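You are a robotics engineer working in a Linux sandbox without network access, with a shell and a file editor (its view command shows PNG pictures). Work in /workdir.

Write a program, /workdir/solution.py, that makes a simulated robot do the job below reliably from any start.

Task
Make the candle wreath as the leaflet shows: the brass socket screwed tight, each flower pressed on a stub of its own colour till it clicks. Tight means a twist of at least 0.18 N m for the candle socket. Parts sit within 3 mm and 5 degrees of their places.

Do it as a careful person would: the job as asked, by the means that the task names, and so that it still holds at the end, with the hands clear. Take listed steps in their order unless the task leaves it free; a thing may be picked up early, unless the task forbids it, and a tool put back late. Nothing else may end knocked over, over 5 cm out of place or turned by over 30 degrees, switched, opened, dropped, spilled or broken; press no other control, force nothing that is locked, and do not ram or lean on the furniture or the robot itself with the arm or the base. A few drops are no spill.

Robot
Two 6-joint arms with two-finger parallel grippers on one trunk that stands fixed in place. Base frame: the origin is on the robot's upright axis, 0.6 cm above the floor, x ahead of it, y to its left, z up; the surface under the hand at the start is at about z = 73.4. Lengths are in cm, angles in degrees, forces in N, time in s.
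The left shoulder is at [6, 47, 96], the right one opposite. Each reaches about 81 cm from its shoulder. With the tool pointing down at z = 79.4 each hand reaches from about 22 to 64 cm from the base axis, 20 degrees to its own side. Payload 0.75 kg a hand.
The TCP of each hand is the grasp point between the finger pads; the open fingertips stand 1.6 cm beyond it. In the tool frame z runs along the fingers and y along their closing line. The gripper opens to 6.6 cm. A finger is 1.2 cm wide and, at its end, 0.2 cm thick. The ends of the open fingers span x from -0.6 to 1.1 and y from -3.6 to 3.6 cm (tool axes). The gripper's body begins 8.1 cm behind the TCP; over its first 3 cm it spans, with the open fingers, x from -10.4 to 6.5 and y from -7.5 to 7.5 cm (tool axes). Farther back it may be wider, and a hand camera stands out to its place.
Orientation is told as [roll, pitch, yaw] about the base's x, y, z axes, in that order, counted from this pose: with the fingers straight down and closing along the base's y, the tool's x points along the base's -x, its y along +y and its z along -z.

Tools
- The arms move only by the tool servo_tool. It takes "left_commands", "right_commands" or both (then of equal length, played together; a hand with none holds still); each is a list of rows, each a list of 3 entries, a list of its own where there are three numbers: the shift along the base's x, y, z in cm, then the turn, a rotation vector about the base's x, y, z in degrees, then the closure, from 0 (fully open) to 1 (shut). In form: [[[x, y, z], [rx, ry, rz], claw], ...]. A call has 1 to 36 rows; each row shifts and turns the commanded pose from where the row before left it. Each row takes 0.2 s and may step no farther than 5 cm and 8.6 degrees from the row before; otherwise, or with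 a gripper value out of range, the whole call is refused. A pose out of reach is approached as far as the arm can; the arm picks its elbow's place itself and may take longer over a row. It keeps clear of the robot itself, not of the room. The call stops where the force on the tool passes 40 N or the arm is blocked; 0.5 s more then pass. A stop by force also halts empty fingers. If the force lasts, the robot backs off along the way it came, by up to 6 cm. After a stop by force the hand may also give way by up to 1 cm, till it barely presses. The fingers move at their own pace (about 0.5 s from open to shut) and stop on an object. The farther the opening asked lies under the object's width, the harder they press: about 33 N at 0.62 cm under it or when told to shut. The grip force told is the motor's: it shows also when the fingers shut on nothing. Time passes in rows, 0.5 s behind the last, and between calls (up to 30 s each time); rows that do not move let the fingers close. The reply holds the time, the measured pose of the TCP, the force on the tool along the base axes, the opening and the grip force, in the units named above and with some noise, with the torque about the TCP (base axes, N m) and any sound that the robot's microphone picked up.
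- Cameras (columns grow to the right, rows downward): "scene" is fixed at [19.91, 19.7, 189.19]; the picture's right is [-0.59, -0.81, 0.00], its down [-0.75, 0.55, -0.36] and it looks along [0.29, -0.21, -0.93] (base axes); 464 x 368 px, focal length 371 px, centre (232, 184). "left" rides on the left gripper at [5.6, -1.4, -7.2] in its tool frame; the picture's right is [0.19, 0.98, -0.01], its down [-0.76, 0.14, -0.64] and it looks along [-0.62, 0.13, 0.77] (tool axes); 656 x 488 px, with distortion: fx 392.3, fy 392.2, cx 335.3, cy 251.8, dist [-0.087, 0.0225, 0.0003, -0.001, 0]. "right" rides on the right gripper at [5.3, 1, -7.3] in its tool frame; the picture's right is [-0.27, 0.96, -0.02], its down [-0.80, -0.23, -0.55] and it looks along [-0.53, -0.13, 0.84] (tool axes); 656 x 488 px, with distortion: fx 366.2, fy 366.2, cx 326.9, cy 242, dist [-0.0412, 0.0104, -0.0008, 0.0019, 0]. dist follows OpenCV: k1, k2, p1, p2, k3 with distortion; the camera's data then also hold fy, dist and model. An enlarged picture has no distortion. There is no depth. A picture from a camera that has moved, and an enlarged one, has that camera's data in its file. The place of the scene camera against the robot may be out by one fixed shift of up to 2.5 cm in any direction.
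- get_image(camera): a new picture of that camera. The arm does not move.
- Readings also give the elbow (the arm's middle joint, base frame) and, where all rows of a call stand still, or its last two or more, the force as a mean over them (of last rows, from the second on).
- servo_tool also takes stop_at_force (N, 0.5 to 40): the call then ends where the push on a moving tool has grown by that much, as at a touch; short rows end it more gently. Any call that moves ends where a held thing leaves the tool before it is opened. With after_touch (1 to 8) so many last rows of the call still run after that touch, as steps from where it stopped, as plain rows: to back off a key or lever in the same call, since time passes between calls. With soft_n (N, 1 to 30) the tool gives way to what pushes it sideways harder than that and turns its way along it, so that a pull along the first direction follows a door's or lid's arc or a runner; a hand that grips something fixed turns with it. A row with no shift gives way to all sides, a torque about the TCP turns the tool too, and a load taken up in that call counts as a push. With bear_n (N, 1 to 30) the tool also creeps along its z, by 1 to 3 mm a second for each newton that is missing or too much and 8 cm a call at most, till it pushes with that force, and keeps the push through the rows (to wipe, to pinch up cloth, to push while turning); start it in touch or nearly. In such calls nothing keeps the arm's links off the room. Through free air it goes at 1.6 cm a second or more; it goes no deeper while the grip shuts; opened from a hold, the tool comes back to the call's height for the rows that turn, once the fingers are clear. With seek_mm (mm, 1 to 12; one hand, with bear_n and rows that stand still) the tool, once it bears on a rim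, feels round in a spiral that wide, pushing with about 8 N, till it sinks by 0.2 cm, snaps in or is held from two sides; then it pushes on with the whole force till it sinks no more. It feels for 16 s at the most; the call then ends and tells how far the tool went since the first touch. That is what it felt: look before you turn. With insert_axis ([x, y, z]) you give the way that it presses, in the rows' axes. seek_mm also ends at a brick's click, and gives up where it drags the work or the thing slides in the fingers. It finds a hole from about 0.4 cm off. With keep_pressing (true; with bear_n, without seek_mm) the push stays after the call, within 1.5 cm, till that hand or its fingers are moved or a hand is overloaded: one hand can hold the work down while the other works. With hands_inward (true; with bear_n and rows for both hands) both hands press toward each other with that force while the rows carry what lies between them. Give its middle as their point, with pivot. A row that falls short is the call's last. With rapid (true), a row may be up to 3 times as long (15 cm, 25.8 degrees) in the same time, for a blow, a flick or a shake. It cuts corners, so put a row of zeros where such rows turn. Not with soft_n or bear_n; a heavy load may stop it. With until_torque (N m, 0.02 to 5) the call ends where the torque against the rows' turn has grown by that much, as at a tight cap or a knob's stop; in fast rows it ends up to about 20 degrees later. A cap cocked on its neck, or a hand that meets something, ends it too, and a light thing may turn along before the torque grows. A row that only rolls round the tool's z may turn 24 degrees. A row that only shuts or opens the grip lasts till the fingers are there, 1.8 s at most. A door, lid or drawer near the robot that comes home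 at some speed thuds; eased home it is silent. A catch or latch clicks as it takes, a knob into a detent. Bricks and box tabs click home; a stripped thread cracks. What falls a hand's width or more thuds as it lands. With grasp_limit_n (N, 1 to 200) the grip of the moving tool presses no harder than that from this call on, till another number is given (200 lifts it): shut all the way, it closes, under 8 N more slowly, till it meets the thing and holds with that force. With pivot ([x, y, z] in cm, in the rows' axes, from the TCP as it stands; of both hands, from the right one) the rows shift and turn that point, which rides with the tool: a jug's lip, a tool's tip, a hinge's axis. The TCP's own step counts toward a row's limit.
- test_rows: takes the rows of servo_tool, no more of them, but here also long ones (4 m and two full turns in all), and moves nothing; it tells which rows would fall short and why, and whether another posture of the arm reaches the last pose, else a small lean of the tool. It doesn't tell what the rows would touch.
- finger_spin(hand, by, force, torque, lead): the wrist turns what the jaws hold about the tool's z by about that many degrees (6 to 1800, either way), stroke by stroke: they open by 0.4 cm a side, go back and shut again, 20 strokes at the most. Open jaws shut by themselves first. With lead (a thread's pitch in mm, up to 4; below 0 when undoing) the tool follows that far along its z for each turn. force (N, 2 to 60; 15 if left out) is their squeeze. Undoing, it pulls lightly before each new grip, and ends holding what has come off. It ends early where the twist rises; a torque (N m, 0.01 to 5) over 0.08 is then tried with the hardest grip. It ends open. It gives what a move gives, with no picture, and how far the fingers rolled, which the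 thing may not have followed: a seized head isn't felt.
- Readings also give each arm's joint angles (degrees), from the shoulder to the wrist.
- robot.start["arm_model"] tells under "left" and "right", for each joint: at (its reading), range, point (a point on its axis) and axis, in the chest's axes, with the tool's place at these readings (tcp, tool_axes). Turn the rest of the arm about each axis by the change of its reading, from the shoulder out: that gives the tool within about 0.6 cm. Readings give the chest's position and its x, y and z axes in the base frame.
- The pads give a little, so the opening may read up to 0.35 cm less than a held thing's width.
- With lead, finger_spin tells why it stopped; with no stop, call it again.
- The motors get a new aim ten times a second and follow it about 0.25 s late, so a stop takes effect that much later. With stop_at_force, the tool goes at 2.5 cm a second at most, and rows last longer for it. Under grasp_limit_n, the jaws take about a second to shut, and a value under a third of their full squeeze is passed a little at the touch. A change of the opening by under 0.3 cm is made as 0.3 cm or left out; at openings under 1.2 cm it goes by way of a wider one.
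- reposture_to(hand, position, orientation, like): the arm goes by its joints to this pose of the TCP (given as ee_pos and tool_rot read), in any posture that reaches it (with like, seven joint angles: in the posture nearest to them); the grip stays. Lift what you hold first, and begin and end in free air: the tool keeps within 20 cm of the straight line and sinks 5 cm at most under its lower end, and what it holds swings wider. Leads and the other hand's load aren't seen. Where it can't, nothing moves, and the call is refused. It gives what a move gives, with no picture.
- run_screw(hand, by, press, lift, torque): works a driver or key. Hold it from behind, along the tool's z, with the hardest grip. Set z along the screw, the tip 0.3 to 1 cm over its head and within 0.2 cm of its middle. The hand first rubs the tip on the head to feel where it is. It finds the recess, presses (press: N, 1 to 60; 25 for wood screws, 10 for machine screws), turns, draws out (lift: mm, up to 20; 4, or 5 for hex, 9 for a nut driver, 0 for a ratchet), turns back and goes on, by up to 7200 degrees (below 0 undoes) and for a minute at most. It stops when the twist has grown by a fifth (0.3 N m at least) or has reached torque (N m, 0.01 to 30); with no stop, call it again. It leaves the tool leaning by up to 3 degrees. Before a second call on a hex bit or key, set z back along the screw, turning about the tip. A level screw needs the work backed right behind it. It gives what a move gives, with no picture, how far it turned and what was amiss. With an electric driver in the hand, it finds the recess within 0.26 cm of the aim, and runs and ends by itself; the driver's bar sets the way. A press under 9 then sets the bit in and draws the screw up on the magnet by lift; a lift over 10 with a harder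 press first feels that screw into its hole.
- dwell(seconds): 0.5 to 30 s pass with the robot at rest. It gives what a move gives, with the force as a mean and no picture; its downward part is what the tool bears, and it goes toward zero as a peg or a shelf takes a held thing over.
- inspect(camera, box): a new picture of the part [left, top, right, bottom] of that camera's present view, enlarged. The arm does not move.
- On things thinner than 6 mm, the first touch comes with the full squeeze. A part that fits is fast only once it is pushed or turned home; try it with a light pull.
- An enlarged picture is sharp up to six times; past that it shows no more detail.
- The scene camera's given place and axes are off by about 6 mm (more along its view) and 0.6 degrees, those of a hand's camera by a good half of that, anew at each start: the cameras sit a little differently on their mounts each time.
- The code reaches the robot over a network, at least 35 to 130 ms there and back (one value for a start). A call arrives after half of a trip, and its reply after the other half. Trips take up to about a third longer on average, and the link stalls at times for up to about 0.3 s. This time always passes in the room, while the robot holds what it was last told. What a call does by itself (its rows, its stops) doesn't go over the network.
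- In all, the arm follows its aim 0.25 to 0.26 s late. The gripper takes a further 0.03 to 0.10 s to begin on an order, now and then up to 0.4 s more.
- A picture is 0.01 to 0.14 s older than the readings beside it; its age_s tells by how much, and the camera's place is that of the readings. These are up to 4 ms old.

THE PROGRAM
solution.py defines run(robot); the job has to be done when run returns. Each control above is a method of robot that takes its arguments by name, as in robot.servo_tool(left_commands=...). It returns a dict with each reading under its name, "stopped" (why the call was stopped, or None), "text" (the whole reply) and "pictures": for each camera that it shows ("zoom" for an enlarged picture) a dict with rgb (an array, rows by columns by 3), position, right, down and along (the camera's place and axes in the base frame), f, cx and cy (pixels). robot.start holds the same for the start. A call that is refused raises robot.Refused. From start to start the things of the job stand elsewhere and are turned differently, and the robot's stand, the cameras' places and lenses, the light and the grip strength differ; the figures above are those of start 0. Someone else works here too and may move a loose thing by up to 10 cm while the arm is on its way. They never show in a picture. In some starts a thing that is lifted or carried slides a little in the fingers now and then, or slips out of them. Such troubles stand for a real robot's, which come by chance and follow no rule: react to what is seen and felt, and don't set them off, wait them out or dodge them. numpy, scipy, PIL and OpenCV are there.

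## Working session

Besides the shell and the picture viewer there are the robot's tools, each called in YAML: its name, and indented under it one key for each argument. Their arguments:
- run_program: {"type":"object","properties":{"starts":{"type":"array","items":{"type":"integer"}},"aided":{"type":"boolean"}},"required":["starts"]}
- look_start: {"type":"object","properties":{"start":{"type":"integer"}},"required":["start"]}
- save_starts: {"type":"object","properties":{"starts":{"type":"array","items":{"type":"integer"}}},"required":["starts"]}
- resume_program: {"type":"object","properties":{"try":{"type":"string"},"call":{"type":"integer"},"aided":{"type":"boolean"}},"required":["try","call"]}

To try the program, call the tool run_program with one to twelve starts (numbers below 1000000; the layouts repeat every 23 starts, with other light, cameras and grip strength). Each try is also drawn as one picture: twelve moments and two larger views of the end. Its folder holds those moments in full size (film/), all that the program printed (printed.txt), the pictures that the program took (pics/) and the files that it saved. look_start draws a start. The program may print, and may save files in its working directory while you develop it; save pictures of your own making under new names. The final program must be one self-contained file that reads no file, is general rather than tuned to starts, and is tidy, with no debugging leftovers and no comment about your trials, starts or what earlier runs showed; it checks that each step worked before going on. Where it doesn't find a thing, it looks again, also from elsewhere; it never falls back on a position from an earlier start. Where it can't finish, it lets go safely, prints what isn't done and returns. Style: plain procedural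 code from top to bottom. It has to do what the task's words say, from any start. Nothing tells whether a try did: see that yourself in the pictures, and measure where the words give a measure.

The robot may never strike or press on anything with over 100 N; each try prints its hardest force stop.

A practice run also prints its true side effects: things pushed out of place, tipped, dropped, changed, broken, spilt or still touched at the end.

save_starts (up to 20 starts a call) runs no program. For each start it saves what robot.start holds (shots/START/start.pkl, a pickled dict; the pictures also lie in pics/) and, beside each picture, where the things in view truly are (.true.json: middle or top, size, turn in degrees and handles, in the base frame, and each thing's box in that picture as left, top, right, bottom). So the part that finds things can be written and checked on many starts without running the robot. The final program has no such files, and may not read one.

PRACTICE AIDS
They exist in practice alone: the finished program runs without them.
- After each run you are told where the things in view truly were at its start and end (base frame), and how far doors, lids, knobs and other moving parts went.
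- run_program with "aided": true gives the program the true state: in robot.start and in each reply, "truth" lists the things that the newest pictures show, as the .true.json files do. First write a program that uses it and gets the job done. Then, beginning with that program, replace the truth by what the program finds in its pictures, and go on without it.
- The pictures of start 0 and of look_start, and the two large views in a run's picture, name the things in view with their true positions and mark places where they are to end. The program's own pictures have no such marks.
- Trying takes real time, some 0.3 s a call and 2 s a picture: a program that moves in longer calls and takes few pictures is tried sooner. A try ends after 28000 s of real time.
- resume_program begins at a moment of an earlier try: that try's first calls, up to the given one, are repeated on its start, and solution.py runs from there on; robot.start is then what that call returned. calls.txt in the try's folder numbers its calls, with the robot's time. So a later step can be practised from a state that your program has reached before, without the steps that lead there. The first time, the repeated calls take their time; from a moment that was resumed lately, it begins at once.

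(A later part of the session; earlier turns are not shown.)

```bash
cd /workdir && cat src/60_grips.py src/62_finding.py
```

```text
# ---------------------------------------------------------------- planning grips
# A hold is where the fingers may close on a part: middle, closing line, width and how poor a hold it is.
# A grip is a tool pose in the part's frame. A part's "likes" are the turns that leave it looking the same.

PAD = np.array([0.33, 0.0, 1.1])
HOVER, LIFT, REGRIP_COST = 4.0, 3.0, 7.0
BETWEEN_HANDS, ASIDE = [[31, 0], [31, 0], [31, 0], [33, 18], [33, -18]], [[33, 28], [33, -28]]


def grips_on(solid, holds, size):
    grips = []
    for middle, across, width, poor in holds:
        upright = shift(np.multiply(middle, size))
        upright[:3, :3] = np.transpose([np.cross(across, -Z), across, -Z])
        for lean in np.arange(0, 360, 7.5):
            tool = upright @ turn(Y * lean) @ shift(-PAD)
            skin = moved(inverse(tool), solid["skin"])
            skin[:, 1] = np.abs(skin[:, 1]) - width * size / 2
            if min((skin @ piece["planes"][:, :3].T + piece["planes"][:, 3]).max(1).min() for piece in FINGERS[1]) > -0.1:
                grips += [(upright @ turn(Y * lean) @ turn(Z * roll) @ shift(-PAD), width * size, poor) for roll in (0, 180)]
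    return dict(zip(("grips", "widths", "poor"), map(np.array, zip(*grips))))


def kit(size):
    """For each kind of part: its solid, its grips, its likes and the ways it can rest on a table."""
    spins = [turn(Z * angle) for angle in range(0, 360, 15)]
    over = turn(X * 180, Z * CHIMNEY_HEIGHT * size / 2)
    flower = [(Z * 2.3, Y, 3.85, 0), (Z * 0.7, Y, 1.8, 3)], spins, [-Z, X * 1.8 - Z, X, Z]
    kinds = {
        "ring": (ring_solid(), [(Z * 0.7, Y, 5.81, 0), (Z * 0.95, Y, 5.81, 0.5), (Z * 0.35, Y, 5.81, 2)], spins, [-Z, Z, X]),
        "socket": (socket_solid(), [(X * PAD[0] / size + Z * 2.4, Y, 3.15, 0.5), (Z * 2.5, Y, 3.15, 0), (Z * 1.7, Y, 3.15, 0.5)],
                   spins, [-Z, X, Z]),
        "base": (base_solid(), [(Z * 0.9 - X * SLOT_OUT, Y, 3.17, 0)], spins[:1], [-Z]),
        "arc": (arc_solid(), [((toward(angle) - X) * STUB_CIRCLE + Z * 1.1, toward(angle), 3.62, (angle / 20) ** 2)
                              for angle in range(-32, 33, 8)], spins[:1], [-Z]),
        "pink flower": (flower_solid("pink"), *flower),
        "yellow flower": (flower_solid("yellow"), *flower),
        "bow": (bow_solid(), [(Z * 3.0, Y, 1.2, 0)] + [([0, y, 3.38], X, 6.0, 2) for y in (-0.25, 0.25)],
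                spins[::12], [-Z, Y, X - Z, X * 2.4 - Z]),
        "candle": (candle_solid(), [(Z * z, Y, 2.21, abs(z - 4.2) / 3) for z in (3.2, 4.2, 5.2)], spins, [-Z, X]),
        "chimney": (chimney_solid(), [(Z * z, Y, 5.0, abs(z - 6.5) / 3) for z in (5.2, 6.5, 8, 9.3)],
                    spins + [over @ spin for spin in spins], [-Z, X])}
    made = {}
    for kind, (solid, holds, likes, downs) in kinds.items():
        solid = scaled(solid, size)
        middle = solid["skin"].mean(0)
        rests = [turn_onto(down + 1e-9 * X, -Z) @ shift(-middle) for down in downs]
        rests = [shift(-Z * moved(rest, solid["faces"])[..., 2].min()) @ rest for rest in rests]
        made[kind] = dict(new_thing(kind, solid, None), likes=np.array(likes), rests=rests, middle=middle,
                          radius=length(solid["skin"] - middle).max(), **grips_on(solid, holds, size))
    return made


def middle_of(part, pose=None):
    return moved(part["pose"] if pose is None else pose, part["middle"])


def strain(q, tools):
    """How awkward these postures are: a straight elbow or wrist, a rolled forearm or a leaning hand."""
    lean = np.degrees(np.arccos(np.clip(-tools[..., 2, 2], -1, 1)))
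    cost = ((np.maximum(50 - q[..., 2], 0) / 13) ** 3 + (np.maximum(40 - q[..., 4], 0) / 16) ** 2 + (q[..., 3] / 70) ** 2
            + (q[..., 5] / 130) ** 2 + (lean / 35) ** 2 + (tools[..., 2, 1] / 0.3) ** 2)
    return np.where(in_range(q), cost, np.inf)


def options(arm, part, pose, lift, extra):
    """The grips with which an arm reaches a part at this pose: their numbers, tool poses and costs."""
    tools = (pose @ part["likes"])[:, None] @ part["grips"]
    extra = np.broadcast_to(extra, len(part["grips"]))
    like, grip = np.nonzero((tools[..., 2, 2] < -0.3) & (np.abs(tools[..., 2, 1]) < 0.4) & np.isfinite(extra))
    tools = tools[like, grip]
    cost = np.max([strain(reach(arm, each), each) for each in (tools, shift(Z * lift) @ tools)], axis=0) + extra[grip]
    good = np.isfinite(cost) & in_range(reach(arm, tools @ shift(-Z * HOVER)))
    return grip[good], tools[good], cost[good]


def room_for(job, arm, tool, width, lift, around, itself):
    """What it costs for lack of room to come to this grip, leave it and lift it, and the best opening for that."""
    way_in = reach(arm, np.array([tool @ shift(-Z * back) for back in (0, HOVER / 2, HOVER)]))
    way_in = [*way_in, raised(arm, way_in[-1], 2.5), raised(arm, way_in[-1])]
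    way_up = reach(arm, np.array([shift(Z * up) @ tool for up in (lift / 2, lift)]))
    checks = [(q, around) for q in (*way_in, *way_up)] + [(q, itself) for q in way_in]
    best = np.inf, OPENING
    if all(gap(job, arm_hulls(arm, q, 0)[4:], tree) > 0.9 for q, tree in checks):
        for opening in np.minimum(width + np.array([2.0, 1.3, 0.7]), OPENING):
            cost = (min(width + 2, OPENING) - opening) ** 2
            fingers = [each for q in (*way_in, *way_up) for each in arm_hulls(arm, q, opening)[:4]]
            if cost < best[0] and gap(job, fingers[:4 * len(way_in)], itself) > 0.12:
                room = gap(job, fingers, around, False)
                best = min(best, (cost + 8 * max(0.8 - room, 0) ** 2 if room > 0.12 else np.inf, opening))
    return best


def cheapest_chain(job, part, stops, goals, extra, spare=()):
    """The cheapest carries that take a part to one of the goals, by way of any of the stops.

    Each stop and goal is a pose with the height from which it is entered and a cost. extra is what each
    grip costs on top at a goal. The spared things do not count as obstacles. Tool poses like those at
    which this step has already failed cost more.
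    """
    stations, count = [(part["pose"], part.get("lift", LIFT), 0)] + stops + goals, len(part["grips"])
    found = [(k * count, s, *options(arm, part, pose, lift, extra if s > len(stops) else 0))
             for k, arm in enumerate(job["arms"]) for s, (pose, lift, _) in enumerate(stations)]
    key = np.concatenate([first + grip for first, _, grip, _, _ in found])
    at = np.concatenate([np.full(len(grip), s) for _, s, grip, _, _ in found])
    tools = np.concatenate([each[3] for each in found])
    cost = np.concatenate([each[4] + stations[each[1]][2] for each in found]) + (part["poor"][key % count] + REGRIP_COST) / 2
    for tool in job["failed"]:
        cost += 4 * np.exp(-(((tools - tool) / [0.4, 0.4, 0.4, 3]) ** 2).sum((1, 2)))
    around, openings = obstacles(job, None, [part, *spare]), {}
    for _ in range(1500):
        left = np.where(np.arange(len(stations)) > len(stops), 0.0, np.inf)
        for _ in range(4):
            held = np.full(2 * count, np.inf)
            np.minimum.at(held, key, cost + left[at])
            np.minimum.at(left, at, cost + held[key])
        if not np.isfinite(left[0]):
            break
        chain = []
        while not chain or at[chain[-1]] <= len(stops):
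            chain.append(np.where(at == (at[chain[-1]] if chain else 0), cost + held[key], np.inf).argmin())
            chain.append(np.where(key == key[chain[-1]], cost + left[at], np.inf).argmin())
        fresh = set(chain) - set(openings)
        for i in fresh:
            (pose, lift, _), width = stations[at[i]], part["widths"][key[i] % count]
            cramped, openings[i] = room_for(job, job["arms"][key[i] // count], tools[i], width, lift, around,
                                            cKDTree(moved(pose, part["solid"]["skin"])))
            cost[i] += cramped
        if not fresh:
            return left[0], [{"arm": job["arms"][key[i] // count], "width": part["widths"][key[i] % count],
                              "grip": inverse(part["pose"]) @ tools[i], "wide": openings[i], "loose": openings[j],
                              "goal": tools[j] @ inverse(tools[i]) @ part["pose"]} for i, j in zip(chain[::2], chain[1::2])]
    return np.inf, []


def free_spots(job, part, wishes):
    """Free places on the table in front of the board, near those wished for and out of the base's way."""
    spots = grid(np.arange(26, 50), np.arange(-40, 41))
    spots[:, 2] = ground(job, spots).min()
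    margin = -moved(inverse(job["board"]["pose"]), spots)[:, 0] - BOARD_HALF[0] * job["size"]
    berth = length((spots - place(job["berth"]))[:, :2]) - BASE_RADIUS * job["size"]
    room = np.min([obstacles(job, None, [part]).query(spots + Z)[0], margin + 2, berth], axis=0) - part["radius"]
    chosen = []
    for wish in wishes:
        cost = length(spots[:, :2] - wish) / 3 - np.minimum(room, 6)
        best = np.where(room > 2.5, cost, np.inf).argmin()
        chosen += [spots[best]] * int(room[best] > 2.5)
        room[length(spots - spots[best]) < 5] = 0
    return chosen


def resting_poses(model, step=15):
    """The ways a part can rest at the origin; each with the number of its face, 0 for the usual one."""
    return [(turn(Z * yaw) @ rest, face) for face, rest in enumerate(model["rests"])
            for yaw in range(0, 360 if abs(rest[2, 2]) < 0.99 else 360 // len(model["likes"]), step)]


def table_stops(job, part, wishes):
    return [(shift(spot) @ pose, LIFT, 1.5 * face) for spot in free_spots(job, part, wishes) for pose, face in resting_poses(part)]


def plan(job, part, goals, extra=0.0, spare=()):
    """The cost and the carries that bring a part to one of the goals, putting it down in between if need be."""
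    cost, carries = cheapest_chain(job, part, [], goals, extra, spare)
    if cost < 2 * REGRIP_COST + 2:
        return cost, carries
    return cheapest_chain(job, part, table_stops(job, part, BETWEEN_HANDS), goals, extra, spare)


# ---------------------------------------------------------------- finding the loose parts
# A hue is red against green, green against blue and lightness, on a log scale and measured from the board's grey.

HUES = {"brass": ([0.15, 0.78, 0.1], [0.19, 0.4, 1.1]), "foot": ([0.15, 0.78, 0.1], [0.19, 0.4, 1.1]),
        "green": ([-0.42, 0.4, -0.4], [0.17, 0.3, 0.8]), "pink": ([0.36, -0.25, 0.3], [0.15, 0.15, 0.6]),
        "yellow": ([0.05, 0.8, 0.25], [0.11, 0.33, 0.55]), "purple": ([0.3, -0.7, -0.1], [0.15, 0.27, 0.7]),
        "cream": ([0.03, 0.14, 0.4], [0.1, 0.15, 0.5]), "glass": ([-0.13, 0.04, 0.1], [0.13, 0.26, 0.6])}
CLEARLY_SEEN = 0.54


def hue_at(view, points):
    rgb = sample(view["rgb"], project(view, points))
    return np.log(rgb + np.float32(8)) @ np.float32([[1, 0, 1 / 3], [-1, 1, 1 / 3], [0, -1, 1 / 3]]) - view.get("grey", 0)


def balanced(job, view):
    """The view with the hue that the board has in it."""
    points = moved(job["board"]["pose"], grid(np.arange(-12, 13), np.arange(-38, 39)))
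    points = points[in_picture(view, project(view, points)) & (ground(job, points) < points[:, 2] + 0.5)]
    points = points[~hidden(place(view["pose"]), points, view["screens"])]
    return dict(view, grey=np.median(hue_at(view, points), axis=0) if len(points) > 60 else job["mosaic"]["grey"])


def likeness(view, points, paint):
    """How much the picture looks like this paint at these points, from 0 to 1."""
    usual, spread = np.float32(HUES[paint])
    return np.exp(-0.5 * ((hue_at(view, points) - usual) ** 2 @ spread ** -2))


def match(view, solid, pose, shifts):
    """How well a solid's outline and paint agree with a picture, for each of these shifts."""
    eye = moved(inverse(pose), place(view["pose"]))
    names = np.array(PAINTS)[solid["paint"]]
    i = np.flatnonzero(((unit(eye - solid["skin"]) * solid["normal"]).sum(1) > 0.2) & (names != "other"))
    i = i[::len(i) // 50 + 1]
    i = i[~hidden(eye, solid["skin"][i], solid["faces"])]
    points = moved(pose, solid["skin"][i])[:, None] + shifts
    colour = sum(likeness(view, points[names[i] == name], name).sum(0) for name in set(names[i])) / max(len(i), 1)
    return sweep(view, solid, pose, shifts) * np.minimum(colour / 0.6, 1)


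def rub_out(view, things):
    """Take what these things cover out of a close-up."""
    covered = np.zeros(view["rgb"].shape[:2], np.uint8)
    for thing in things:
        pixels = project(view, moved(thing["pose"], thing["solid"]["faces"]))
        for corners in pixels[np.abs(pixels).max((1, 2)) < 1e4]:
            cv2.fillConvexPoly(covered, corners.round().astype(np.int32), 1)
    near = cv2.dilate(covered, np.ones((3, 3), np.uint8))
    return dict(view, rgb=view["rgb"] * (1 - covered)[..., None], ways=view["ways"] * (1 - near)[..., None])


def candidates(view, spots, model, count):
    """The likeliest resting poses for one kind of part, each with whether it lies on its usual face."""
    paint = max(HUES, key=lambda name: np.sum(model["solid"]["paint"] == PAINTS.index(name)))
    spots = spots[likeness(view, patch(1.4, 0.7)[:, None] + spots + Z * 1.5, paint).mean(0) > 0.12]
    tiles, found = spots[:, :2] // 9, []
    for tile in np.unique(tiles, axis=0):
        here = spots[np.all(tiles == tile, axis=1)]
        for pose, face in resting_poses(model, 10 if model["radius"] > 5 else 15):
            scores = match(view, model["solid"], shift(here.mean(0)) @ pose, here - here.mean(0))
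            for _ in range(3):
                found.append((scores.max(), shift(here[scores.argmax()]) @ pose, face == 0))
                scores[length(here - here[scores.argmax()]) < 2.5] = 0
    chosen = []
    for score, pose, usual in sorted(found, key=lambda each: -each[0]):
        alike = [each for each, _ in chosen if length(middle_of(model, pose) - middle_of(model, each)) < 3]
        if score > 0.1 and len(chosen) < count and all(abs(each[2, 2] - pose[2, 2]) > 0.1 for each in alike):
            chosen.append((pose, usual))
    return chosen


def overlap(one, two):
    def within(a, b):
        planes = b["hull"]["planes"] @ inverse(b["pose"]) @ a["pose"]
        return np.mean((a["solid"]["skin"] @ planes[:, :3].T + planes[:, 3]).max(1) < 0)
    return within(one, two) + within(two, one) > 0.25


def loose_parts(job):
    return [thing for thing in job["things"][3:] if "seat" not in thing]


def fitted_parts(job):
    return [thing for thing in job["things"] if "seat" in thing]


def missing(job, kind):
    return (4 if kind == "arc" or "flower" in kind else 1) - sum(thing["kind"] == kind for thing in job["things"])


def grounded(job, solid, pose, view):
    """The pose, shifted along the line of sight till the solid just touches the ground."""
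    ray = moved(pose, solid["skin"]).mean(0) - place(view["pose"])
    points = moved(pose, solid["edge"])
    return shift(-ray / ray[2] * np.percentile(points[:, 2] - ground(job, points, 0.6), 2)) @ pose


def find_parts(job, view):
    """Add the missing parts that a view shows to the things in the room."""
    spots = grid(np.arange(*AREA_X, 0.35), np.arange(*AREA_Y, 0.35))
    spots[:, 2] = ground(job, spots)
    spots = spots[in_picture(view, project(view, spots))]
    coarse, fine = (rub_out(close_up(view, spots, 6, detail), job["things"][1:]) for detail in (6, 10))
    busy = sample(cv2.GaussianBlur(length(coarse["ways"]) ** 2, (0, 0), 1.5 * coarse["per_cm"]), project(coarse, spots + Z * 1.5))
    rated = []
    for model in (model for kind, model in job["kit"].items() if missing(job, kind)):
        likely = spots[busy > (0.06 if model["kind"] == "chimney" else 0.22)]
        for pose, usual in candidates(coarse, likely, model, 3 * missing(job, model["kind"]) + 6):
            for tilt in (0, 8) if model["kind"] in ("arc", "ring", "bow") else (0,):
                found = fit(model["solid"], pose, [view], [0.5, 0.5, 0, tilt, tilt, 6], shift(middle_of(model, pose)), 0.5)[0]
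                found = grounded(job, model["solid"], found, view)
                score = match(fine, model["solid"], found, np.zeros((1, 3)))[0]
                if score > (0.5 if model["kind"] in ("ring", "socket", "candle", "chimney") else 0.36):
                    rated.append(dict(model, pose=found, score=score + 0.08 * usual - 0.006 * tilt))
    for part in sorted(rated, key=lambda each: -each["score"]):
        if missing(job, part["kind"]) and not any(overlap(part, each) for each in loose_parts(job)):
            job["things"].append(part)


def find_clutter(job, view):
    """Points on a mound over whatever else covers the table."""
    spots = grid(np.arange(*AREA_X), np.arange(AREA_Y[0] - 12, AREA_Y[1] + 12)).reshape(AREA_X[1] - AREA_X[0], -1, 3)
    spots[..., 2] = ground(job, spots)
    view = rub_out(close_up(view, spots.reshape(-1, 3), 1, 2), job["things"])
    hue = hue_at(view, spots)
    table = (spots[..., 2] == spots[..., 2].min()) & (hue[..., 2] > -2)
    strange = table & (length((hue - np.median(hue[table], axis=0)) * [1, 0.6, 0]) > 0.12)
    depth = ndimage.distance_transform_edt(ndimage.binary_fill_holes(ndimage.binary_opening(strange, iterations=2)))
    return (spots + Z * np.minimum(depth, 6)[..., None])[depth > 0]


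def forget_doubtful(job):
    """Strike the loose parts that are not seen clearly from the things in the room, and tell their places."""
    places = [middle_of(part) for part in loose_parts(job) if part["score"] < CLEARLY_SEEN]
    job["things"] = [thing for thing in job["things"] if "seat" in thing or thing.get("score", 1) >= CLEARLY_SEEN]
    return places


def look_around(job, places):
    """Seek the missing parts with the hands' cameras, first at these places and then all over the table."""
    for target in [*places, *(grid([38, 62], [-48, -24, 0, 24, 48]) + Z * job["board"]["pose"][2, 3])]:
        if not any(missing(job, kind) for kind in job["kit"]):
            return
        arm = nearest_arm(job, target)
        park(job, other(job, arm))
        postures, ways = viewpoints(arm, target, (36,))
        tree = obstacles(job, arm)
        order = np.argsort(ways[:, 2] + length(postures[:, 3::2]) / 400)
        for q in [q for q in postures[order[:30]] if clearance(job, arm, q, tree) >= 3][:1]:
            travel(job, arm, q)
            find_parts(job, balanced(job, look(job, arm)))


def survey(job, mosaic, unsettled=None):
    """Find the base, the loose parts that are no longer where they were, and what else is in the way."""
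    base = job["base"]
    job["mosaic"] = mosaic = balanced(job, mosaic)
    middle = find_disc(mosaic, [job["size"]], place(base["pose"]))[0]
    solid = assembly(job, job["kit"].keys() - {"chimney"})[0]
    put_base(job, find_turn(solid, standing(middle, heading(base["pose"][:3, 0])), [mosaic]))
    for part in loose_parts(job):
        near = close_up(mosaic, moved(part["pose"], part["solid"]["skin"]), 1, 10)
        part["score"] = 0 if part is unsettled else match(near, part["solid"], part["pose"], patch(0.3, 0.06)).max()
    forget_doubtful(job)
    find_parts(job, mosaic)
    look_around(job, forget_doubtful(job))
    job["clutter"] = find_clutter(job, mosaic)
```

```bash
cd /workdir && cat src/65_watching.py src/70_handling.py
```

```text
# ---------------------------------------------------------------- watching the work


def among(job, view, *things):
    """The view, with everything else that may hide these things."""
    others = [moved(each["pose"], each["solid"]["faces"]) for each in job["things"]
              if not any(each is thing for thing in things) and each["kind"] != "chimney"]
    return dict(view, screens=np.concatenate([view["screens"]] + others))


def refit(job, part, views, spread, frame=None, reach=0.5):
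    """Refine a part's pose on these views and tell how clearly each of them shows it."""
    clear = [among(job, view, part) for view in views]
    pose = fit(part["solid"], part["pose"], clear, spread, frame, reach)[0]
    if len(part["likes"]) > 2:
        pose = pose @ turn(-Z * turn_vector(inverse(part["pose"]) @ pose)[2])
    part["pose"] = pose
    return np.array([shown(view, part["solid"], pose) for view in clear])


def guess(job, part, views, about, turns, shifts):
    """Turn and shift a part in all these ways and keep the one that the views show best; small ones are likelier."""
    skin = moved(part["pose"], part["solid"]["skin"])
    near = [close_up(among(job, view, part), skin, 3, 9) for view in views]
    poses = [turn(each, about) @ part["pose"] for each in turns]
    scores = np.array([np.mean([sweep(view, part["solid"], pose, shifts) for view in near], axis=0) for pose in poses])
    scores -= length(np.array(turns))[:, None] / 250 + length(shifts) / 15
    i, j = np.unravel_index(scores.argmax(), scores.shape)
    if length(turns[i]) > 0 or length(shifts[j]) > 0.45:
        part["pose"] = shift(shifts[j]) @ poses[i]


def take_post(job, arm, points, spare=None):
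    """Bring a hand's camera where it sees these points from the side and across the other hand's view."""
    target, mate = points.mean(0), other(job, arm)
    postures, ways = viewpoints(arm, target, (19, 24, 30, 38))
    theirs = unit((target - place(mate["tool"] @ mate["eye"])) * [1, 1, 0])
    screens = np.concatenate([moved(pose, piece["faces"]) for piece, pose in arm_hulls(mate, mate["q"], mate["width"])])
    screens = among(job, {"screens": screens}, spare)["screens"]
    cost = (3 * (unit(ways * [1, 1, 0]) @ theirs) ** 2 + 6 * (ways[:, 2] + 0.45) ** 2 + np.linspace(0, 1.2, len(ways))
            + (postures[:, 3] / 150) ** 2 + (postures[:, 5] / 150) ** 2)
    tree, found = obstacles(job, arm), []
    for i in np.argsort(cost):
        if len(found) < 60 and clearance(job, arm, postures[i], tree) >= 2.9:
            found.append((cost[i] + 5 * hidden(place(tool_at(arm, postures[i]) @ arm["eye"]), points, screens).mean(), i))
    for _, i in sorted(found)[:3]:
        try:
            return travel(job, arm, postures[i])
        except Trouble:
            continue
    raise Trouble("the %s hand finds no place to look from" % arm["hand"])


def put_base(job, pose):
    job["base"]["pose"] = pose
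    for part in fitted_parts(job):
        if not any(part is arm["load"] for arm in job["arms"]):
            part["pose"] = pose @ part["seat"]


def assembly(job, kinds):
    """The base with its finished parts of these kinds as one solid, and the things that make it up."""
    parts = [part for part in fitted_parts(job) if part["kind"] in kinds and "finished" in part]
    return joined([job["base"]["solid"]] + [posed(part["solid"], part["seat"]) for part in parts]), [job["base"], *parts]


def watch(job, middle, radius, turned=False):
    """The hands nearby look at a place on the base. The base is measured anew and each camera is placed against it."""
    views = [look(job, arm, middle, radius) for arm in job["arms"] if at_work(arm)]
    solid, things = assembly(job, ("ring", "socket", "arc"))
    clear = [among(job, view, *things) for view in views]
    pose = find_turn(solid, job["base"]["pose"], clear, 0.04) if turned else job["base"]["pose"]
    poses = [fit(solid, pose, clear, [0.4, 0.4, 0, 0, 0, 1.5], shift(middle), reach, 15)[0] for reach in (0.2, 0.8)]
    scores = np.array([[shown(view, solid, pose) for view in clear] for pose in poses])
    best = scores.sum(1).argmax()
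    if scores[best].max() < 1.5 * SHOWN:
        raise Trouble("the base is not where it was")
    put_base(job, poses[best])
    solid, things = assembly(job, ("ring", "socket"))
    seen = [fit(solid, poses[best], [among(job, view, *things)], [0.1] * 3 + [0.3] * 3, shift(middle), 0.2)[0] for view in views]
    return [dict(view, pose=poses[best] @ inverse(each) @ view["pose"]) for view, each in zip(views, seen)]


# ---------------------------------------------------------------- picking up and putting down

SQUEEZE, DRAG = {"chimney": 14}, 6.0


def measure_load(job, arm, views):
    """Measure how the load sits in the fingers. A flower is squashed along their closing line."""
    part, pad = arm["load"], arm["tool"] @ shift(PAD)
    if "flower" in part["kind"]:
        across = arm["grip"][1, :3]
        squash = np.eye(4)
        squash[:3, :3] -= np.outer(across, across) * np.clip((3.86 - arm["width"] / job["size"]) / 4.46, 0, 0.3)
        part["solid"] = posed(job["kit"][part["kind"]]["solid"], squash)
    axes = [pad[:3, 1]] + [Z] * (part["kind"] == "arc")
    guess(job, part, views, place(pad), [axis * angle for axis in axes for angle in range(-32, 33, 8)],
          patch(1.2, 0.15)[:, [0, 2, 1]] @ pad[:3, :3].T)
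    for reach in (0.6, 0.2):
        scores = refit(job, part, views, [0.3, 0.1, 0.3, 3, 6, 3], pad, reach)
    if scores.max() < SHOWN:
        raise Trouble("the %s is not seen in the fingers" % part["kind"])
    arm["grip"] = inverse(arm["tool"]) @ part["pose"]


def look_at_load(job, arm):
    measure_load(job, arm, [look(job, arm, middle_of(arm["load"]), arm["load"]["radius"] + 1.2)])


def measure_resting(job, part, views, about):
    """Measure where a part lies. On the base, by a peg or across the board's edge its height and tilt are open."""
    skin = moved(part["pose"], part["solid"]["skin"])
    levels = np.array([ground(job, skin, inset) for inset in (-0.6, 0.6)])
    fittings = cKDTree(moved(job["board"]["pose"], job["board"]["solid"]["skin"]))
    uneven = np.ptp(levels) > 0 or levels.max() > job["board"]["pose"][2, 3] + 0.5 or fittings.query(skin)[0].min() < 0.6
    alike_all_round = len(part["likes"]) > 2 and abs(part["pose"][2, 2]) > 0.9
    guess(job, part, views, about, [Z * angle for angle in ((0,) if alike_all_round else (-8, 0, 8))], patch(1.5, 0.15))
    spread = [0.5, 0.5, 0.4, 4, 4, 4] if uneven and part is not job["base"] else [0.5, 0.5, 0.08, 0.3, 0.3, 4]
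    if refit(job, part, views, spread, shift(about), 0.6)[-1] < SHOWN:
        raise Trouble("the %s is not where it was" % part["kind"])


def grasp(job, part, carry):
    """Look at a part from above and from nearby, and shut the fingers on it unless it lies too far off the plan."""
    arm, grip, planned = carry["arm"], carry["grip"], part["pose"] @ carry["grip"]
    job["trying"] = [planned]
    park(job, other(job, arm))
    set_jaws(arm, carry["wide"])
    overlook(job, arm, reach(arm, planned @ shift(-Z * HOVER)), moved(planned, PAD))
    views = []
    for back in (HOVER, 1.5):
        pad = moved(part["pose"] @ grip, PAD)
        views.append(look(job, arm, (pad + middle_of(part)) / 2, part["radius"] + 2))
        measure_resting(job, part, views, pad)
        off = untwist(inverse(planned) @ part["pose"] @ grip)
        reached = in_range(reach(arm, part["pose"] @ grip @ np.array([shift(-Z * back), np.eye(4)])), 3).all()
        if length(off[:3]) > 0.9 or length(off[3:]) > 7 or not reached:
            return False
        move(job, arm, part["pose"] @ grip @ shift(-Z * back))
    for back in (0.6, 0):
        move(job, arm, part["pose"] @ grip @ shift(-Z * back))
    if length(moved(arm["tool"], PAD) - moved(part["pose"] @ grip, PAD)) > 0.7:
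        raise Trouble("the fingers do not get round the %s" % part["kind"])
    work_jaws(job, arm, 0, SQUEEZE.get(part["kind"], 200))
    if not 0.55 * carry["width"] < arm["width"] < carry["width"] + 0.6:
        raise Trouble("the fingers have missed the %s" % part["kind"])
    arm["load"], arm["grip"] = part, inverse(arm["tool"]) @ part["pose"]
    arm["grip"][1, 3] -= moved(arm["grip"] @ grip, PAD)[1]
    return True


def pick_up(job, part, carry):
    arm = carry["arm"]
    if not grasp(job, part, carry):
        return False
    move(job, arm, shift(Z * part.pop("lift", LIFT)) @ arm["tool"])
    look_at_load(job, arm)
    return True


def open_hand(job, arm, opening):
    """Stop pressing, without turning the wrist back, and open the fingers as far as they have room."""
    part, arm["load"] = arm["load"], None
    if part:
        part["solid"] = job["kit"][part["kind"]]["solid"]
    glide(job, arm, [np.r_[arm["q"][:5], arm["aim"][5] + arm["zero"][5]]], learn=0)
    work_jaws(job, arm, opening)
    if arm["width"] < opening - 0.35:
        work_jaws(job, arm, arm["width"])


def withdraw(job, arm):
    path = [q for q in reach(arm, line(arm["tool"], arm["tool"] @ shift(-Z * HOVER), 0.7)) if in_range(q, 5)] or [arm["q"]]
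    glide(job, arm, path + [raised(arm, path[-1])], 1.5, 1)


def tool_for(arm, pose, height=0.0):
    """The tool pose that holds the load at a height over this pose."""
    return shift(Z * height) @ pose @ inverse(arm["grip"])


def height_over(part, pose):
    return part["pose"][2, 3] - pose[2, 3]


def lower(job, arm, pose, top, bottom, step):
    """Lower the load over a pose from one height to another, or till it bears on something."""
    free = arm["force"][2]
    for height in np.arange(top - step, bottom - 0.9, -step):
        move(job, arm, tool_for(arm, pose, height), learn=0)
        left = height_over(arm["load"], pose)
        if left < bottom or left - height > 0.8 or (left - height > 0.2 and arm["force"][2] - free > 3.5):
            return


def bring_over(job, arm, pose, height):
    job["trying"] = [tool_for(arm, pose)]
    q = reach(arm, tool_for(arm, pose, height))
    if not in_range(q, 3):
        raise Trouble("the %s sits too far askew in the fingers" % arm["load"]["kind"])
    travel(job, arm, q)


def put_down(job, arm, pose, opening):
    """Put the load down; by feel alone where the camera does not make it out."""
    bring_over(job, arm, pose, LIFT)
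    try:
        look_at_load(job, arm)
        heights = (1.2, 0.6, 0.25)
    except Trouble:
        heights = (LIFT,)
    for height in heights:
        move(job, arm, tool_for(arm, pose, height))
    lower(job, arm, pose, heights[-1], 0.05, 0.25)
    open_hand(job, arm, opening)
    withdraw(job, arm)


def unload(job, arm):
    """Put the load down on a free spot, tilted as it is now unless a small turn stands it on a face."""
    part = arm["load"]
    down = part["pose"][:3, :3] @ -max((rest @ like for rest in part["rests"] for like in part["likes"]),
                                      key=lambda rest: rest[2, :3] @ part["pose"][2, :3])[2, :3]
    tree = obstacles(job, arm)
    for pose in (turn_onto(down, -Z) @ part["pose"], turn_onto(arm["tool"][:3, 2], -Z) @ part["pose"]):
        pose = shift(-middle_of(part, pose) * [1, 1, 0] - Z * moved(pose, part["solid"]["skin"])[:, 2].min()) @ pose
        poses = np.array([standing(spot, yaw) @ pose for spot in free_spots(job, part, BETWEEN_HANDS) for yaw in range(0, 360, 15)])
        tools = poses.reshape(-1, 4, 4) @ inverse(arm["grip"])
        cost = strain(reach(arm, tools), tools)
        for i in np.argsort(cost)[:np.isfinite(cost).sum()]:
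            if gap(job, arm_hulls(arm, reach(arm, tools[i]), OPENING), tree) > -0.1:
                return put_down(job, arm, poses[i], OPENING)
    raise Trouble("there is no place to put the %s down" % part["kind"])


def clear_hands(job):
    """Let go safely and fold both arms away."""
    for arm in sorted(job["arms"], key=lambda each: each["claw"]):
        part, arm["booked"] = arm["load"], []
        if part and part is not job["base"] and "seat" not in part:
            unload(job, arm)
        elif part or clearance(job, arm, arm["q"], obstacles(job, None)) < 2:
            open_hand(job, arm, min(arm["width"] + 1.5, OPENING))
            withdraw(job, arm)
        park(job, arm)
        set_jaws(arm, OPENING)


def look_over(job, unsettled=None):
    clear_hands(job)
    survey(job, scene_mosaic(job), unsettled)


def find_again(job, part):
    """Look the table over for a part that has rolled, tipped or turned."""
    look_over(job, part)
    found = [each for each in loose_parts(job) if each["kind"] == part["kind"]]
    if not found:
        raise Trouble("the %s is not in sight" % part["kind"])
    return min(found, key=lambda each: length(middle_of(each) - middle_of(part)))


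def fetch(job, parts, goals, extra=0.0, depth=0):
    """Pick up one of these parts with a grip that takes it to a goal, moving others out of the way if need be."""
    for _ in range(9):
        (_, carries), part = min(((plan(job, part, goals, extra), part) for part in parts), key=lambda each: each[0][0])
        if carries:
            if pick_up(job, part, carries[0]):
                if len(carries) == 1:
                    return carries[0]
                put_down(job, carries[0]["arm"], carries[0]["goal"], carries[0]["loose"])
                if abs(part["pose"][2, 2]) < 0.9:
                    part = find_again(job, part)
        elif not make_room(job, part, goals, extra, depth):
            draw_nearer(job, part, depth)
            part = find_again(job, part)
        parts = [part]
    raise Trouble("the %s cannot be brought into a fit grip" % part["kind"])


def set_aside(job, part, depth=0):
    if depth > 2:
        raise Trouble("the %s is hemmed in" % part["kind"])
    carry = fetch(job, [part], table_stops(job, part, ASIDE), 0.0, depth + 1)
    put_down(job, carry["arm"], carry["goal"], carry["loose"])


def room_left(job, hulls, part):
    return gap(job, hulls, cKDTree(moved(part["pose"], part["solid"]["skin"])), False)


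def make_room(job, part, goals, extra, depth):
    """Set aside the neighbour that keeps the hand from a part or from its goal. Tells whether there is one."""
    others = [each for each in loose_parts(job) if each is not part]
    carries = plan(job, part, goals, extra, others)[1] if others else []
    if carries:
        ends = [(carries[0], part["pose"], "wide"), (carries[-1], carries[-1]["goal"], "loose")]
        hulls = [each for carry, pose, width in ends for back in (0, HOVER)
                 for each in arm_hulls(carry["arm"], reach(carry["arm"], pose @ carry["grip"] @ shift(-Z * back)), carry[width])]
        set_aside(job, min(others, key=lambda each: room_left(job, hulls, each)), depth)
    return bool(carries)


def poking(arm, point, swing):
    """The most upright tool pose, swung this far round the vertical, that sets the fingertips on a point with reach to spare."""
    out = unit((point - place(arm["mount"])) * [1, 1, 0])
    leans = np.array([turn(-Y * lean) for lean in range(20, 57)])
    tools = standing(point, heading(out) + swing) @ leans @ FINGERS_DOWN @ shift(-FINGERTIP - X * 0.4)
    return tools[sum(in_range(reach(arm, shift(out * spare) @ tools)) for spare in (0, 0.5, 1, 1.5)).argmax()]


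def dragged(part, spot, way, fixed):
    """The poses that a part goes through when it is dragged by a spot on it and swings round fixed things, till it jams."""
    def room(pose):
        return fixed.query(moved(pose, part["solid"]["skin"][::3]), distance_upper_bound=1)[0].min()

    poses, least = [part["pose"]], min(0.5, room(part["pose"]) - 0.05)
    for _ in range(int(DRAG / 0.4)):
        point = moved(poses[-1], spot)
        lever = (point - middle_of(part, poses[-1])) * [1, 1, 0]
        free = np.degrees(np.cross(lever, way * 0.4)) / (lever @ lever + 16)
        swung = (shift(way * 0.4) @ turn(free + Z * swing, point) @ poses[-1] for swing in sorted(range(-5, 6), key=abs))
        poses += [pose for pose in swung if room(pose) > least][:1]
    return poses


def best_drag(job, arm, part):
    """The spot on a part, the hand's swing and the shift that bring the part best within reach, and the parts in the way."""
    def hand_at(point, swing):
        q = reach(arm, poking(arm, point, swing))
        return arm_hulls(arm, q, 0) * bool(in_range(q) and gap(job, arm_hulls(arm, q, 0), fixed) > 0.3)

    skin, board = moved(part["pose"], part["solid"]["skin"]), job["board"]["pose"]
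    spots = [moved(inverse(part["pose"]), [*middle_of(part)[:2], skin[:, 2].max()])]
    if part["kind"] == "arc":
        spots = [((toward(angle) - X) * STUB_CIRCLE + Z * 1.9) * job["size"] for angle in (-22.5, 22.5)]
    fixed = obstacles(job, None, loose_parts(job))
    if ground(job, skin, 0.5).max() < board[2, 3] - 0.5:
        fixed = cKDTree(np.r_[fixed.data, moved(board, board_solid(0.3)["edge"] * job["size"])])
    handy, drags = np.array([35, -36 * SIDES[arm["hand"]], board[2, 3]]), []
    homeward = heading(handy - middle_of(part))
    for spot in spots:
        start = moved(part["pose"], spot)
        for swing in [swing for swing in sorted(range(-150, 151, 30), key=abs) if hand_at(start, swing)][:1]:
            stretch = length(start - place(arm["mount"])) / 2
            drags.append((1000 + stretch, spot, swing, toward(homeward) * DRAG / 2, []))
            for bearing in range(-80, 81, 20):
                poses = dragged(part, spot, toward(homeward + bearing), fixed)
                end = moved(poses[-1], spot)
                if len(poses) > 3 and hand_at(end, swing):
                    hulls = hand_at(start, swing) + hand_at(end, swing) + [(part["hull"], pose) for pose in poses[:2:-3]]
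                    in_the_way = [each for each in loose_parts(job) if each is not part and room_left(job, hulls, each) < 0.8]
                    grip = cheapest_chain(job, dict(part, pose=poses[-1]), [], [(poses[-1], LIFT, 0)], 0.0, loose_parts(job))[0]
                    cost = min(grip / 3, 20) + length(middle_of(part, poses[-1]) - handy) + stretch + 2 * len(in_the_way)
                    drags.append((cost, spot, swing, end - start, in_the_way))
    if not drags:
        raise Trouble("no hand gets at the %s" % part["kind"])
    return min(drags, key=lambda drag: drag[0])[1:]


def draw_nearer(job, part, depth):
    """Set the shut fingertips on a part that no grip reaches, on an arc into a hole, and drag it."""
    arm = nearest_arm(job, middle_of(part))
    spot, swing, way, in_the_way = best_drag(job, arm, part)
    for each in in_the_way:
        set_aside(job, each, depth)
    park(job, other(job, arm))
    overlook(job, arm, reach(arm, poking(arm, moved(part["pose"], spot), swing) @ shift(-Z * HOVER)), middle_of(part))
    measure_resting(job, part, [look(job, arm, middle_of(part), part["radius"] + 2)], middle_of(part))
    set_jaws(arm, 0)
    start = moved(part["pose"], spot)
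    for height in (1.2, 0.5):
        move(job, arm, poking(arm, start + Z * height, swing), 0.4)
    tools = np.array([poking(arm, start - Z * 0.7 + way * share, swing) for share in np.linspace(0, 1, 12)])
    glide(job, arm, reach(arm, tools), learn=0, stop_at_force=30)
    withdraw(job, arm)
```

```bash
cd /workdir && cat src/80_fitting.py src/90_main.py
```

```text
# ---------------------------------------------------------------- fitting parts on the base
# A step names a kind of part, its seat on the base, the height over that seat at which the two first meet
# ("entry"), the height from which the part comes ("lift") and where the base stands for it ("berth").

TIGHT, WRIST_FRICTION = 0.18, 0.1


def misfit(job, part, seat):
    """How far a part is off its seat sideways and upward, and by what angle."""
    off = inverse(job["base"]["pose"] @ seat) @ part["pose"] @ part["likes"]
    off = off[np.trace(off, axis1=1, axis2=2).argmax()]
    angle = angle_between(off[:3, 2], Z) if len(part["likes"]) > 2 else length(turn_vector(off))
    return length(off[:2, 3]), off[2, 3], angle


def entered(job, part, step):
    aside, height, angle = misfit(job, part, step["seat"])
    return aside < 0.3 and height < step["entry"] - 0.3 and angle < 10


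def watch_step(job, step, height=0.0):
    """Both hands' views of a step's seat and of its part at a height over it."""
    model = job["kit"][step["kind"]]
    middle = middle_of(model, job["base"]["pose"] @ step["seat"])
    return watch(job, middle + Z * (height / 2 - 1), max(8, model["radius"] + 1 + height / 2))


def enter(job, arm, step, seat):
    """Bring the load into its seat. Where it catches, draw back and aim a little away from that place."""
    part, entry, caught = arm["load"], step["entry"], np.zeros(3)
    for attempt in range(8):
        if attempt or step["lift"] > entry + 3:
            move(job, arm, tool_for(arm, job["base"]["pose"] @ seat, entry + 1.3))
            measure_load(job, arm, watch_step(job, step, entry))
        pose = shift(-0.04 * unit(caught)) @ job["base"]["pose"] @ seat
        if gap(job, arm_hulls(arm, reach(arm, tool_for(arm, pose)), arm["width"]), obstacles(job, None, [part])) < -0.3:
            raise Trouble("the %s sits too deep in the fingers" % part["kind"])
        pushes = []
        for height in (1.3, 0.8, 0.5, 0.3, 0.2, 0.15, 0.15)[attempt > 0:]:
            move(job, arm, tool_for(arm, pose, entry + height))
            pushes.append(arm["force"][2])
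            if height < 0.4 and (length((place(part["pose"]) - place(pose))[:2]) < 0.07 or pushes[-1] > pushes[1] + 2.5):
                break
        lower(job, arm, pose, entry + 0.15, entry - 0.45, 0.3)
        measure_load(job, arm, watch_step(job, step, entry))
        if entered(job, part, step):
            return
        caught += unit((place(part["pose"]) - place(job["base"]["pose"] @ seat)) * [1, 1, 0])
        move(job, arm, shift(Z * 1.8) @ arm["tool"], learn=0)
    move(job, arm, tool_for(arm, job["base"]["pose"] @ seat, step["lift"]))
    raise Trouble("the %s does not go in" % part["kind"])


def press_home(job, arm, step, seat):
    """Press the load down ever harder: a flower till it clicks, anything else till it is seen to be home."""
    part, pose = arm["load"], job["base"]["pose"] @ seat
    lower(job, arm, pose, height_over(part, pose), 0, 0.4)
    for force in range(4, 30, 4):
        if "snap" in job["heard"] or height_over(part, pose) < -0.6:
            return
        push(job, arm, tool_for(arm, pose, height_over(part, pose)), moved(arm["tool"], PAD), force)
        if "flower" not in part["kind"]:
            measure_load(job, arm, watch_step(job, step))
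            if misfit(job, part, step["seat"])[1] < 0.15:
                return


def turn_socket(job, arm, angle, force, **options):
    """Turn the socket clockwise while pressing it down, which keeps the base from turning along."""
    pose = arm["load"]["pose"]
    goal = turn(-Z * angle, place(pose)) @ turn_onto(pose[:3, 2], Z, place(pose)) @ arm["tool"]
    return push(job, arm, goal, place(pose), force, **options)


def tighten(job, arm):
    """Turn on in small steps till the twist is high, stays low or the fingers slide down. Returns the twists read."""
    twists, roll, top = np.zeros(1), arm["q"][5], arm["tool"][2, 3]
    while len(twists) < (18 if twists.max() > TIGHT else 9) and np.sum(twists > 2 * TIGHT) < 2 and arm["tool"][2, 3] > top - 0.5:
        roll += 2 * (twists[-1] < 2 * TIGHT)
        turn_socket(job, arm, roll - arm["q"][5], 8 - 6 * (top - arm["tool"][2, 3]))
        twists = np.append(twists, arm["twist"])
    return list(twists)


def measure_seated(job, step, views):
    """Measure how a step's part sits on the base with the hands off it. Tells whether it is there."""
    part = step["part"]
    guess(job, part, views, place(part["pose"]), [0 * Z], np.outer(np.arange(-0.5, step["entry"], 0.1), Z))
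    there = refit(job, part, views, [0.3] * 3 + [3] * 3).max() > SHOWN
    aside, height, angle = misfit(job, part, step["seat"])
    if there and aside < 0.7 and height < step["entry"] and angle < 15:
        part["seat"] = inverse(job["base"]["pose"]) @ part["pose"]
        return True
    return False


def over_socket(job, arm, foot, roll):
    """Set the open fingers round the socket, with the wrist on its axis and at this roll."""
    q = reach(arm, shift(foot + Z * (2.4 * job["size"] + PAD[2])) @ FINGERS_DOWN)
    glide(job, arm, [np.r_[q[:5], roll]], rest=1)


def screw_down(job, arm, step):
    """Turn the socket stroke by stroke till it is down on the ring and the twist passes the mark and the wrist's friction."""
    part, base, twists = arm["load"], job["base"], []
    for _ in range(14):
        free = not twists and turn_socket(job, arm, 0, 11)
        while free and arm["q"][5] < 105:
            free = turn_socket(job, arm, min(91, 122 - arm["q"][5]), 11, until_torque=0.15)
        if not free or arm["twist"] > TIGHT:
            felt = tighten(job, arm)
            twists = sorted(twists + felt) if max(felt) > TIGHT else []
        base["pose"] = shift((place(part["pose"]) - place(base["pose"])) * [1, 1, 0]) @ base["pose"]
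        open_hand(job, arm, 3.2 * job["size"] + 0.9)
        over_socket(job, arm, place(base["pose"]) + Z * part["seat"][2, 3], arm["q"][5])
        if not measure_seated(job, step, watch(job, place(base["pose"]), BASE_RADIUS, True)):
            raise Trouble("the socket is not seen on its stud")
        if twists and np.mean(twists[-3:]) > TIGHT + WRIST_FRICTION and misfit(job, part, step["seat"])[1] < 0.15:
            step["tight"] = True
            return
        centre = place(base["pose"]) + Z * part["seat"][2, 3]
        for roll in (arm["q"][5], *[arm["q"][5] % 30 - 150] * 2):
            over_socket(job, arm, centre, roll)
        work_jaws(job, arm, 0)
        arm["load"], arm["grip"] = part, inverse(arm["tool"]) @ shift(centre)
        part["pose"] = shift(centre)


def check(job, step):
    """Look whether a step's part sits right, and tell what is amiss. The socket may have shifted the ring."""
    part, views = step["part"], watch_step(job, step)
    if not measure_seated(job, step, views):
        return "is not on its seat"
    aside, height, angle = misfit(job, part, step["seat"])
    if "flower" in step["kind"]:
        if "snap" not in job["heard"]:
            return "has not clicked"
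    elif np.hypot(aside, height) > 0.28 or angle > 4.5:
        return "sits askew"
    if step["kind"] == "socket":
        if "tight" not in step:
            return "is not tight"
        ring = fitted_ring(job)
        refit(job, ring, views, [0.1, 0.1, 0.02, 0, 0, 0], reach=0.3)
        ring["seat"] = shift(moved(inverse(job["base"]["pose"]), place(ring["pose"])) * [1, 1, 0])
    part["finished"] = True
    return None


def fitted_ring(job):
    return next(part for part in fitted_parts(job) if part["kind"] == "ring")


def second_look(job, step):
    """Check a step from two new sides. Tells whether it is done after all; a part that is off its seat is loose again."""
    part = step["part"]
    for arm in job["arms"]:
        take_post(job, arm, moved(part["pose"], part["solid"]["skin"][::10]), part)
    amiss = check(job, step)
    if amiss == "is not on its seat":
        del step["part"], part["seat"]
        raise Trouble("the %s has come off" % step["kind"])
    return amiss is None


def seat_costs(job, kind):
    """What each grip costs at the seat.

    The socket is screwed along the wrist's axis, a flower's stem should be in view, and the bow goes in best from above.
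    """
    grips = job["kit"][kind]["grips"]
    if kind == "socket":
        return np.where((length(grips[:, :2, 3]) < 0.05) & (grips[:, 2, 2] < -0.999), 0, np.inf)
    if "flower" in kind:
        return np.where(grips[:, 2, 0] < -0.35, 0, 8)
    return np.where(grips[:, 2, 2] < -0.75, 0, 8 * (kind == "bow"))


def fit_part(job, step):
    """Bring a step's part to its seat, or take it anew where it is, and make it fast."""
    kind, part = step["kind"], step.get("part")
    extra = seat_costs(job, kind)
    if kind == "chimney":
        step["seat"][:2, 3] = fitted_ring(job)["seat"][:2, 3]
    if part:
        carries = cheapest_chain(job, dict(part, lift=0), [], [(part["pose"], 0, 0)], extra, [part])[1]
        if not carries:
            raise Trouble("no hand gets at the %s" % kind)
        carry = dict(carries[0], goal=part["pose"])
        if not grasp(job, part, carry):
            raise Trouble("the %s has shifted" % kind)
    else:
        parts = [each for each in loose_parts(job) if each["kind"] == kind]
        if not parts:
            raise Trouble("no %s is in sight" % kind)
        carry = fetch(job, parts, [(job["base"]["pose"] @ step["seat"], step["lift"], 0)], extra)
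        bring_over(job, carry["arm"], carry["goal"], step["lift"])
    arm, seat = carry["arm"], inverse(job["base"]["pose"]) @ carry["goal"]
    part, home = arm["load"], tool_for(arm, carry["goal"])
    hover = reach(arm, home @ shift(-Z * HOVER))
    arm["booked"] = [reach(arm, home), hover, raised(arm, hover)]
    if kind == "socket":
        arm["booked"] = [np.r_[q[:5], roll] for q in arm["booked"] for roll in range(-180, 180, 30)]
    take_post(job, other(job, arm), moved(shift(Z * step["entry"]) @ carry["goal"], part["solid"]["skin"][::10]), part)
    arm["booked"] = []
    if "seat" not in part:
        job["heard"] = ""
        measure_load(job, arm, watch_step(job, step, step["lift"]))
        enter(job, arm, step, seat)
        step["part"] = part
        part.update(seat=seat, lift=step["lift"])
    if kind == "socket":
        screw_down(job, arm, step)
    else:
        press_home(job, arm, step, seat)
    if arm["load"]:
        open_hand(job, arm, carry["loose"])
    withdraw(job, arm)
    amiss = check(job, step)
    if amiss:
        raise Trouble("the %s %s" % (kind, amiss))
    if kind == "socket":
        look_over(job)


# ---------------------------------------------------------------- the job

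ATTEMPTS = 8


def swept_by_base(job, thing, start, end):
    """How near the base's rim comes to a thing while it slides from one point to another."""
    points = (moved(thing["pose"], thing["solid"]["skin"][::3]) - start)[:, :2]
    way = (end - start)[:2]
    along = np.clip(points @ way / max(way @ way, 1e-9), 0, 1)
    return length(points - along[:, None] * way).min() - BASE_RADIUS * job["size"]


def choose_berth(job, inset):
    """A place for the base that a hand reaches from straight above, at least inset from the board's front edge."""
    home, board = job["base"]["pose"], job["board"]["pose"]

    def cost(end):
        far = min(length((end - place(arm["mount"]))[:2]) for arm in job["arms"])
        overhang = STUB_CIRCLE * job["size"] - BOARD_HALF[0] * job["size"] - moved(inverse(board), end)[0]
        in_the_way = sum(swept_by_base(job, part, place(home), end) < 1 for part in loose_parts(job))
        excess = np.maximum([far - 55, far - 57.5, end[0] - 48, overhang - 5], 0) @ [1, 12, 1.5, 3]
        return excess + 4 * in_the_way + 5 * (overhang > 0) + length(end - place(home)) / 20

    ends = place(home) + grid(np.arange(0, (inset - BOARD_HALF[0]) * job["size"], -0.4), np.arange(-14, 14, 0.4)) @ board[:3, :3].T
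    ends = [end for end in ends if swept_by_base(job, job["board"], place(home), end) > 0.6]
    return shift(min(ends, key=cost) - place(home)) @ home


def slide_base(job, berth):
    """Take the base by its slot, leaning away from the wreath, and slide it over the board once its way is clear."""
    base = job["base"]
    slack = 2.0 if base.get("berth") is berth else 1.0
    for _ in range(12):
        put_base(job, base["pose"])
        off = untwist(inverse(berth) @ base["pose"]) / slack
        if (length(off[:2]) < 0.9 and abs(off[5]) < 8) or any(part["kind"] == "bow" for part in fitted_parts(job)):
            base["berth"] = berth
            return
        in_the_way = [part for part in loose_parts(job) if swept_by_base(job, part, place(base["pose"]), place(berth)) < 0.8]
        solid, things = assembly(job, job["kit"])
        upright = 20 * np.maximum(0.3 - base["grips"][:, 0, 2], 0) * (len(things) > 3)
        carries = cheapest_chain(job, dict(base, solid=solid), [], [(berth, 0, 0)], upright, things)[1]
        if in_the_way:
            set_aside(job, in_the_way[0])
        elif not carries:
            make_room(job, base, [(berth, 0, 0)], 0.0, 0)
        elif grasp(job, base, carries[0]):
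            arm, slack = carries[0]["arm"], min(slack + 0.4, 2.0)
            for _ in range(3):
                move(job, arm, tool_for(arm, berth), 0.4)
            put_base(job, standing([*base["pose"][:2, 3], berth[2, 3]], heading(base["pose"][:3, 0])))
            open_hand(job, arm, carries[0]["loose"])
            withdraw(job, arm)
            watch(job, moved(base["pose"], -X * STUB_CIRCLE), 9)
    raise Trouble("the base does not slide to its place")


def leaflet_steps(job):
    """The steps in the leaflet's order. Each stub's colour is read from the scene picture."""
    size, home = job["size"], job["base"]["pose"]
    job["berth"], steady = choose_berth(job, 2), choose_berth(job, STUB_CIRCLE)
    way = place(steady) - place(home)
    last = shift(unit(way) * min(length(way), 2.2)) @ home
    stubs = [toward(angle) * STUB_CIRCLE for angle in sorted(STUB_ANGLES, key=lambda angle: abs(wrapped(angle)))]
    shafts = moved(home, (np.array(stubs)[:, None] + np.outer(np.arange(1, 3.3, 0.2), Z)) * size)
    pinkness = (likeness(job["mosaic"], shafts, "pink") - likeness(job["mosaic"], shafts, "yellow")).mean(1)
    rows = [("ring", np.eye(4), STUD_TOP, 3.2, job["berth"]),
            ("socket", shift(Z * RING_FLOOR), STUD_TOP - RING_FLOOR, 3.0, job["berth"])]
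    rows += [("arc", standing(toward(angle) * STUB_CIRCLE + Z * 0.06, angle), STUB_SHOULDER, 4.8, berth)
             for angle, berth in ((45, job["berth"]), (-45, job["berth"]), (135, steady), (-135, steady))]
    for kind, pink in (("pink flower", True), ("yellow flower", False)):
        rows += [(kind, shift(stub + Z * STUB_SHOULDER), STUB_TOP - STUB_SHOULDER, 3.0, steady)
                 for stub, hue in zip(stubs, pinkness) if (hue > np.median(pinkness)) == pink]
    rows += [("bow", standing(-X * SLOT_OUT + Z * (SLOT_TOP - 1.09), 90), 1.09, 3.0, last),
             ("candle", shift(Z * (RING_FLOOR + SOCKET_FLOOR)), 1.82, 3.6, last),
             ("chimney", shift(Z * RING_FLOOR), 1.09, 11.5, last)]
    return [{"kind": kind, "seat": shift(place(seat) * (size - 1)) @ seat, "entry": entry * size, "lift": lift, "berth": berth}
            for kind, seat, entry, lift, berth in rows]


def do_step(job, step):
    """Carry out a step. After any trouble, let go, look the whole table over and try again."""
    job["failed"] = []
    for attempt in range(ATTEMPTS):
        try:
            if attempt:
                look_over(job)
            if "part" not in step or not second_look(job, step):
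                slide_base(job, step["berth"])
                fit_part(job, step)
            return
        except (Trouble, ValueError, job["robot"].Refused) as trouble:
            print("Trying again:", trouble)
            job["failed"] += job["trying"]
    raise Trouble("the %s could not be fitted" % step["kind"])


def prepare(job):
    """Calibrate, find everything and list the steps."""
    for _ in range(3):
        try:
            survey(job, begin(job))
            return leaflet_steps(job)
        except Trouble as trouble:
            print("Looking again:", trouble)
    raise Trouble("the kit could not be made out")


def finish(job):
    for _ in range(3):
        try:
            return clear_hands(job)
        except (Trouble, job["robot"].Refused) as trouble:
            print("The hands are not clear yet:", trouble)


def run(robot):
    job, steps = new_job(robot), [{"kind": "whole wreath"}]
    try:
        steps = prepare(job)
        while steps:
            do_step(job, steps[0])
            steps.pop(0)
        print("The wreath is done.")
    except (Trouble, robot.Refused) as trouble:
        print("Stopped: %s. Not done: %s." % (trouble, ", ".join(step["kind"] for step in steps)))
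    finish(job)
```

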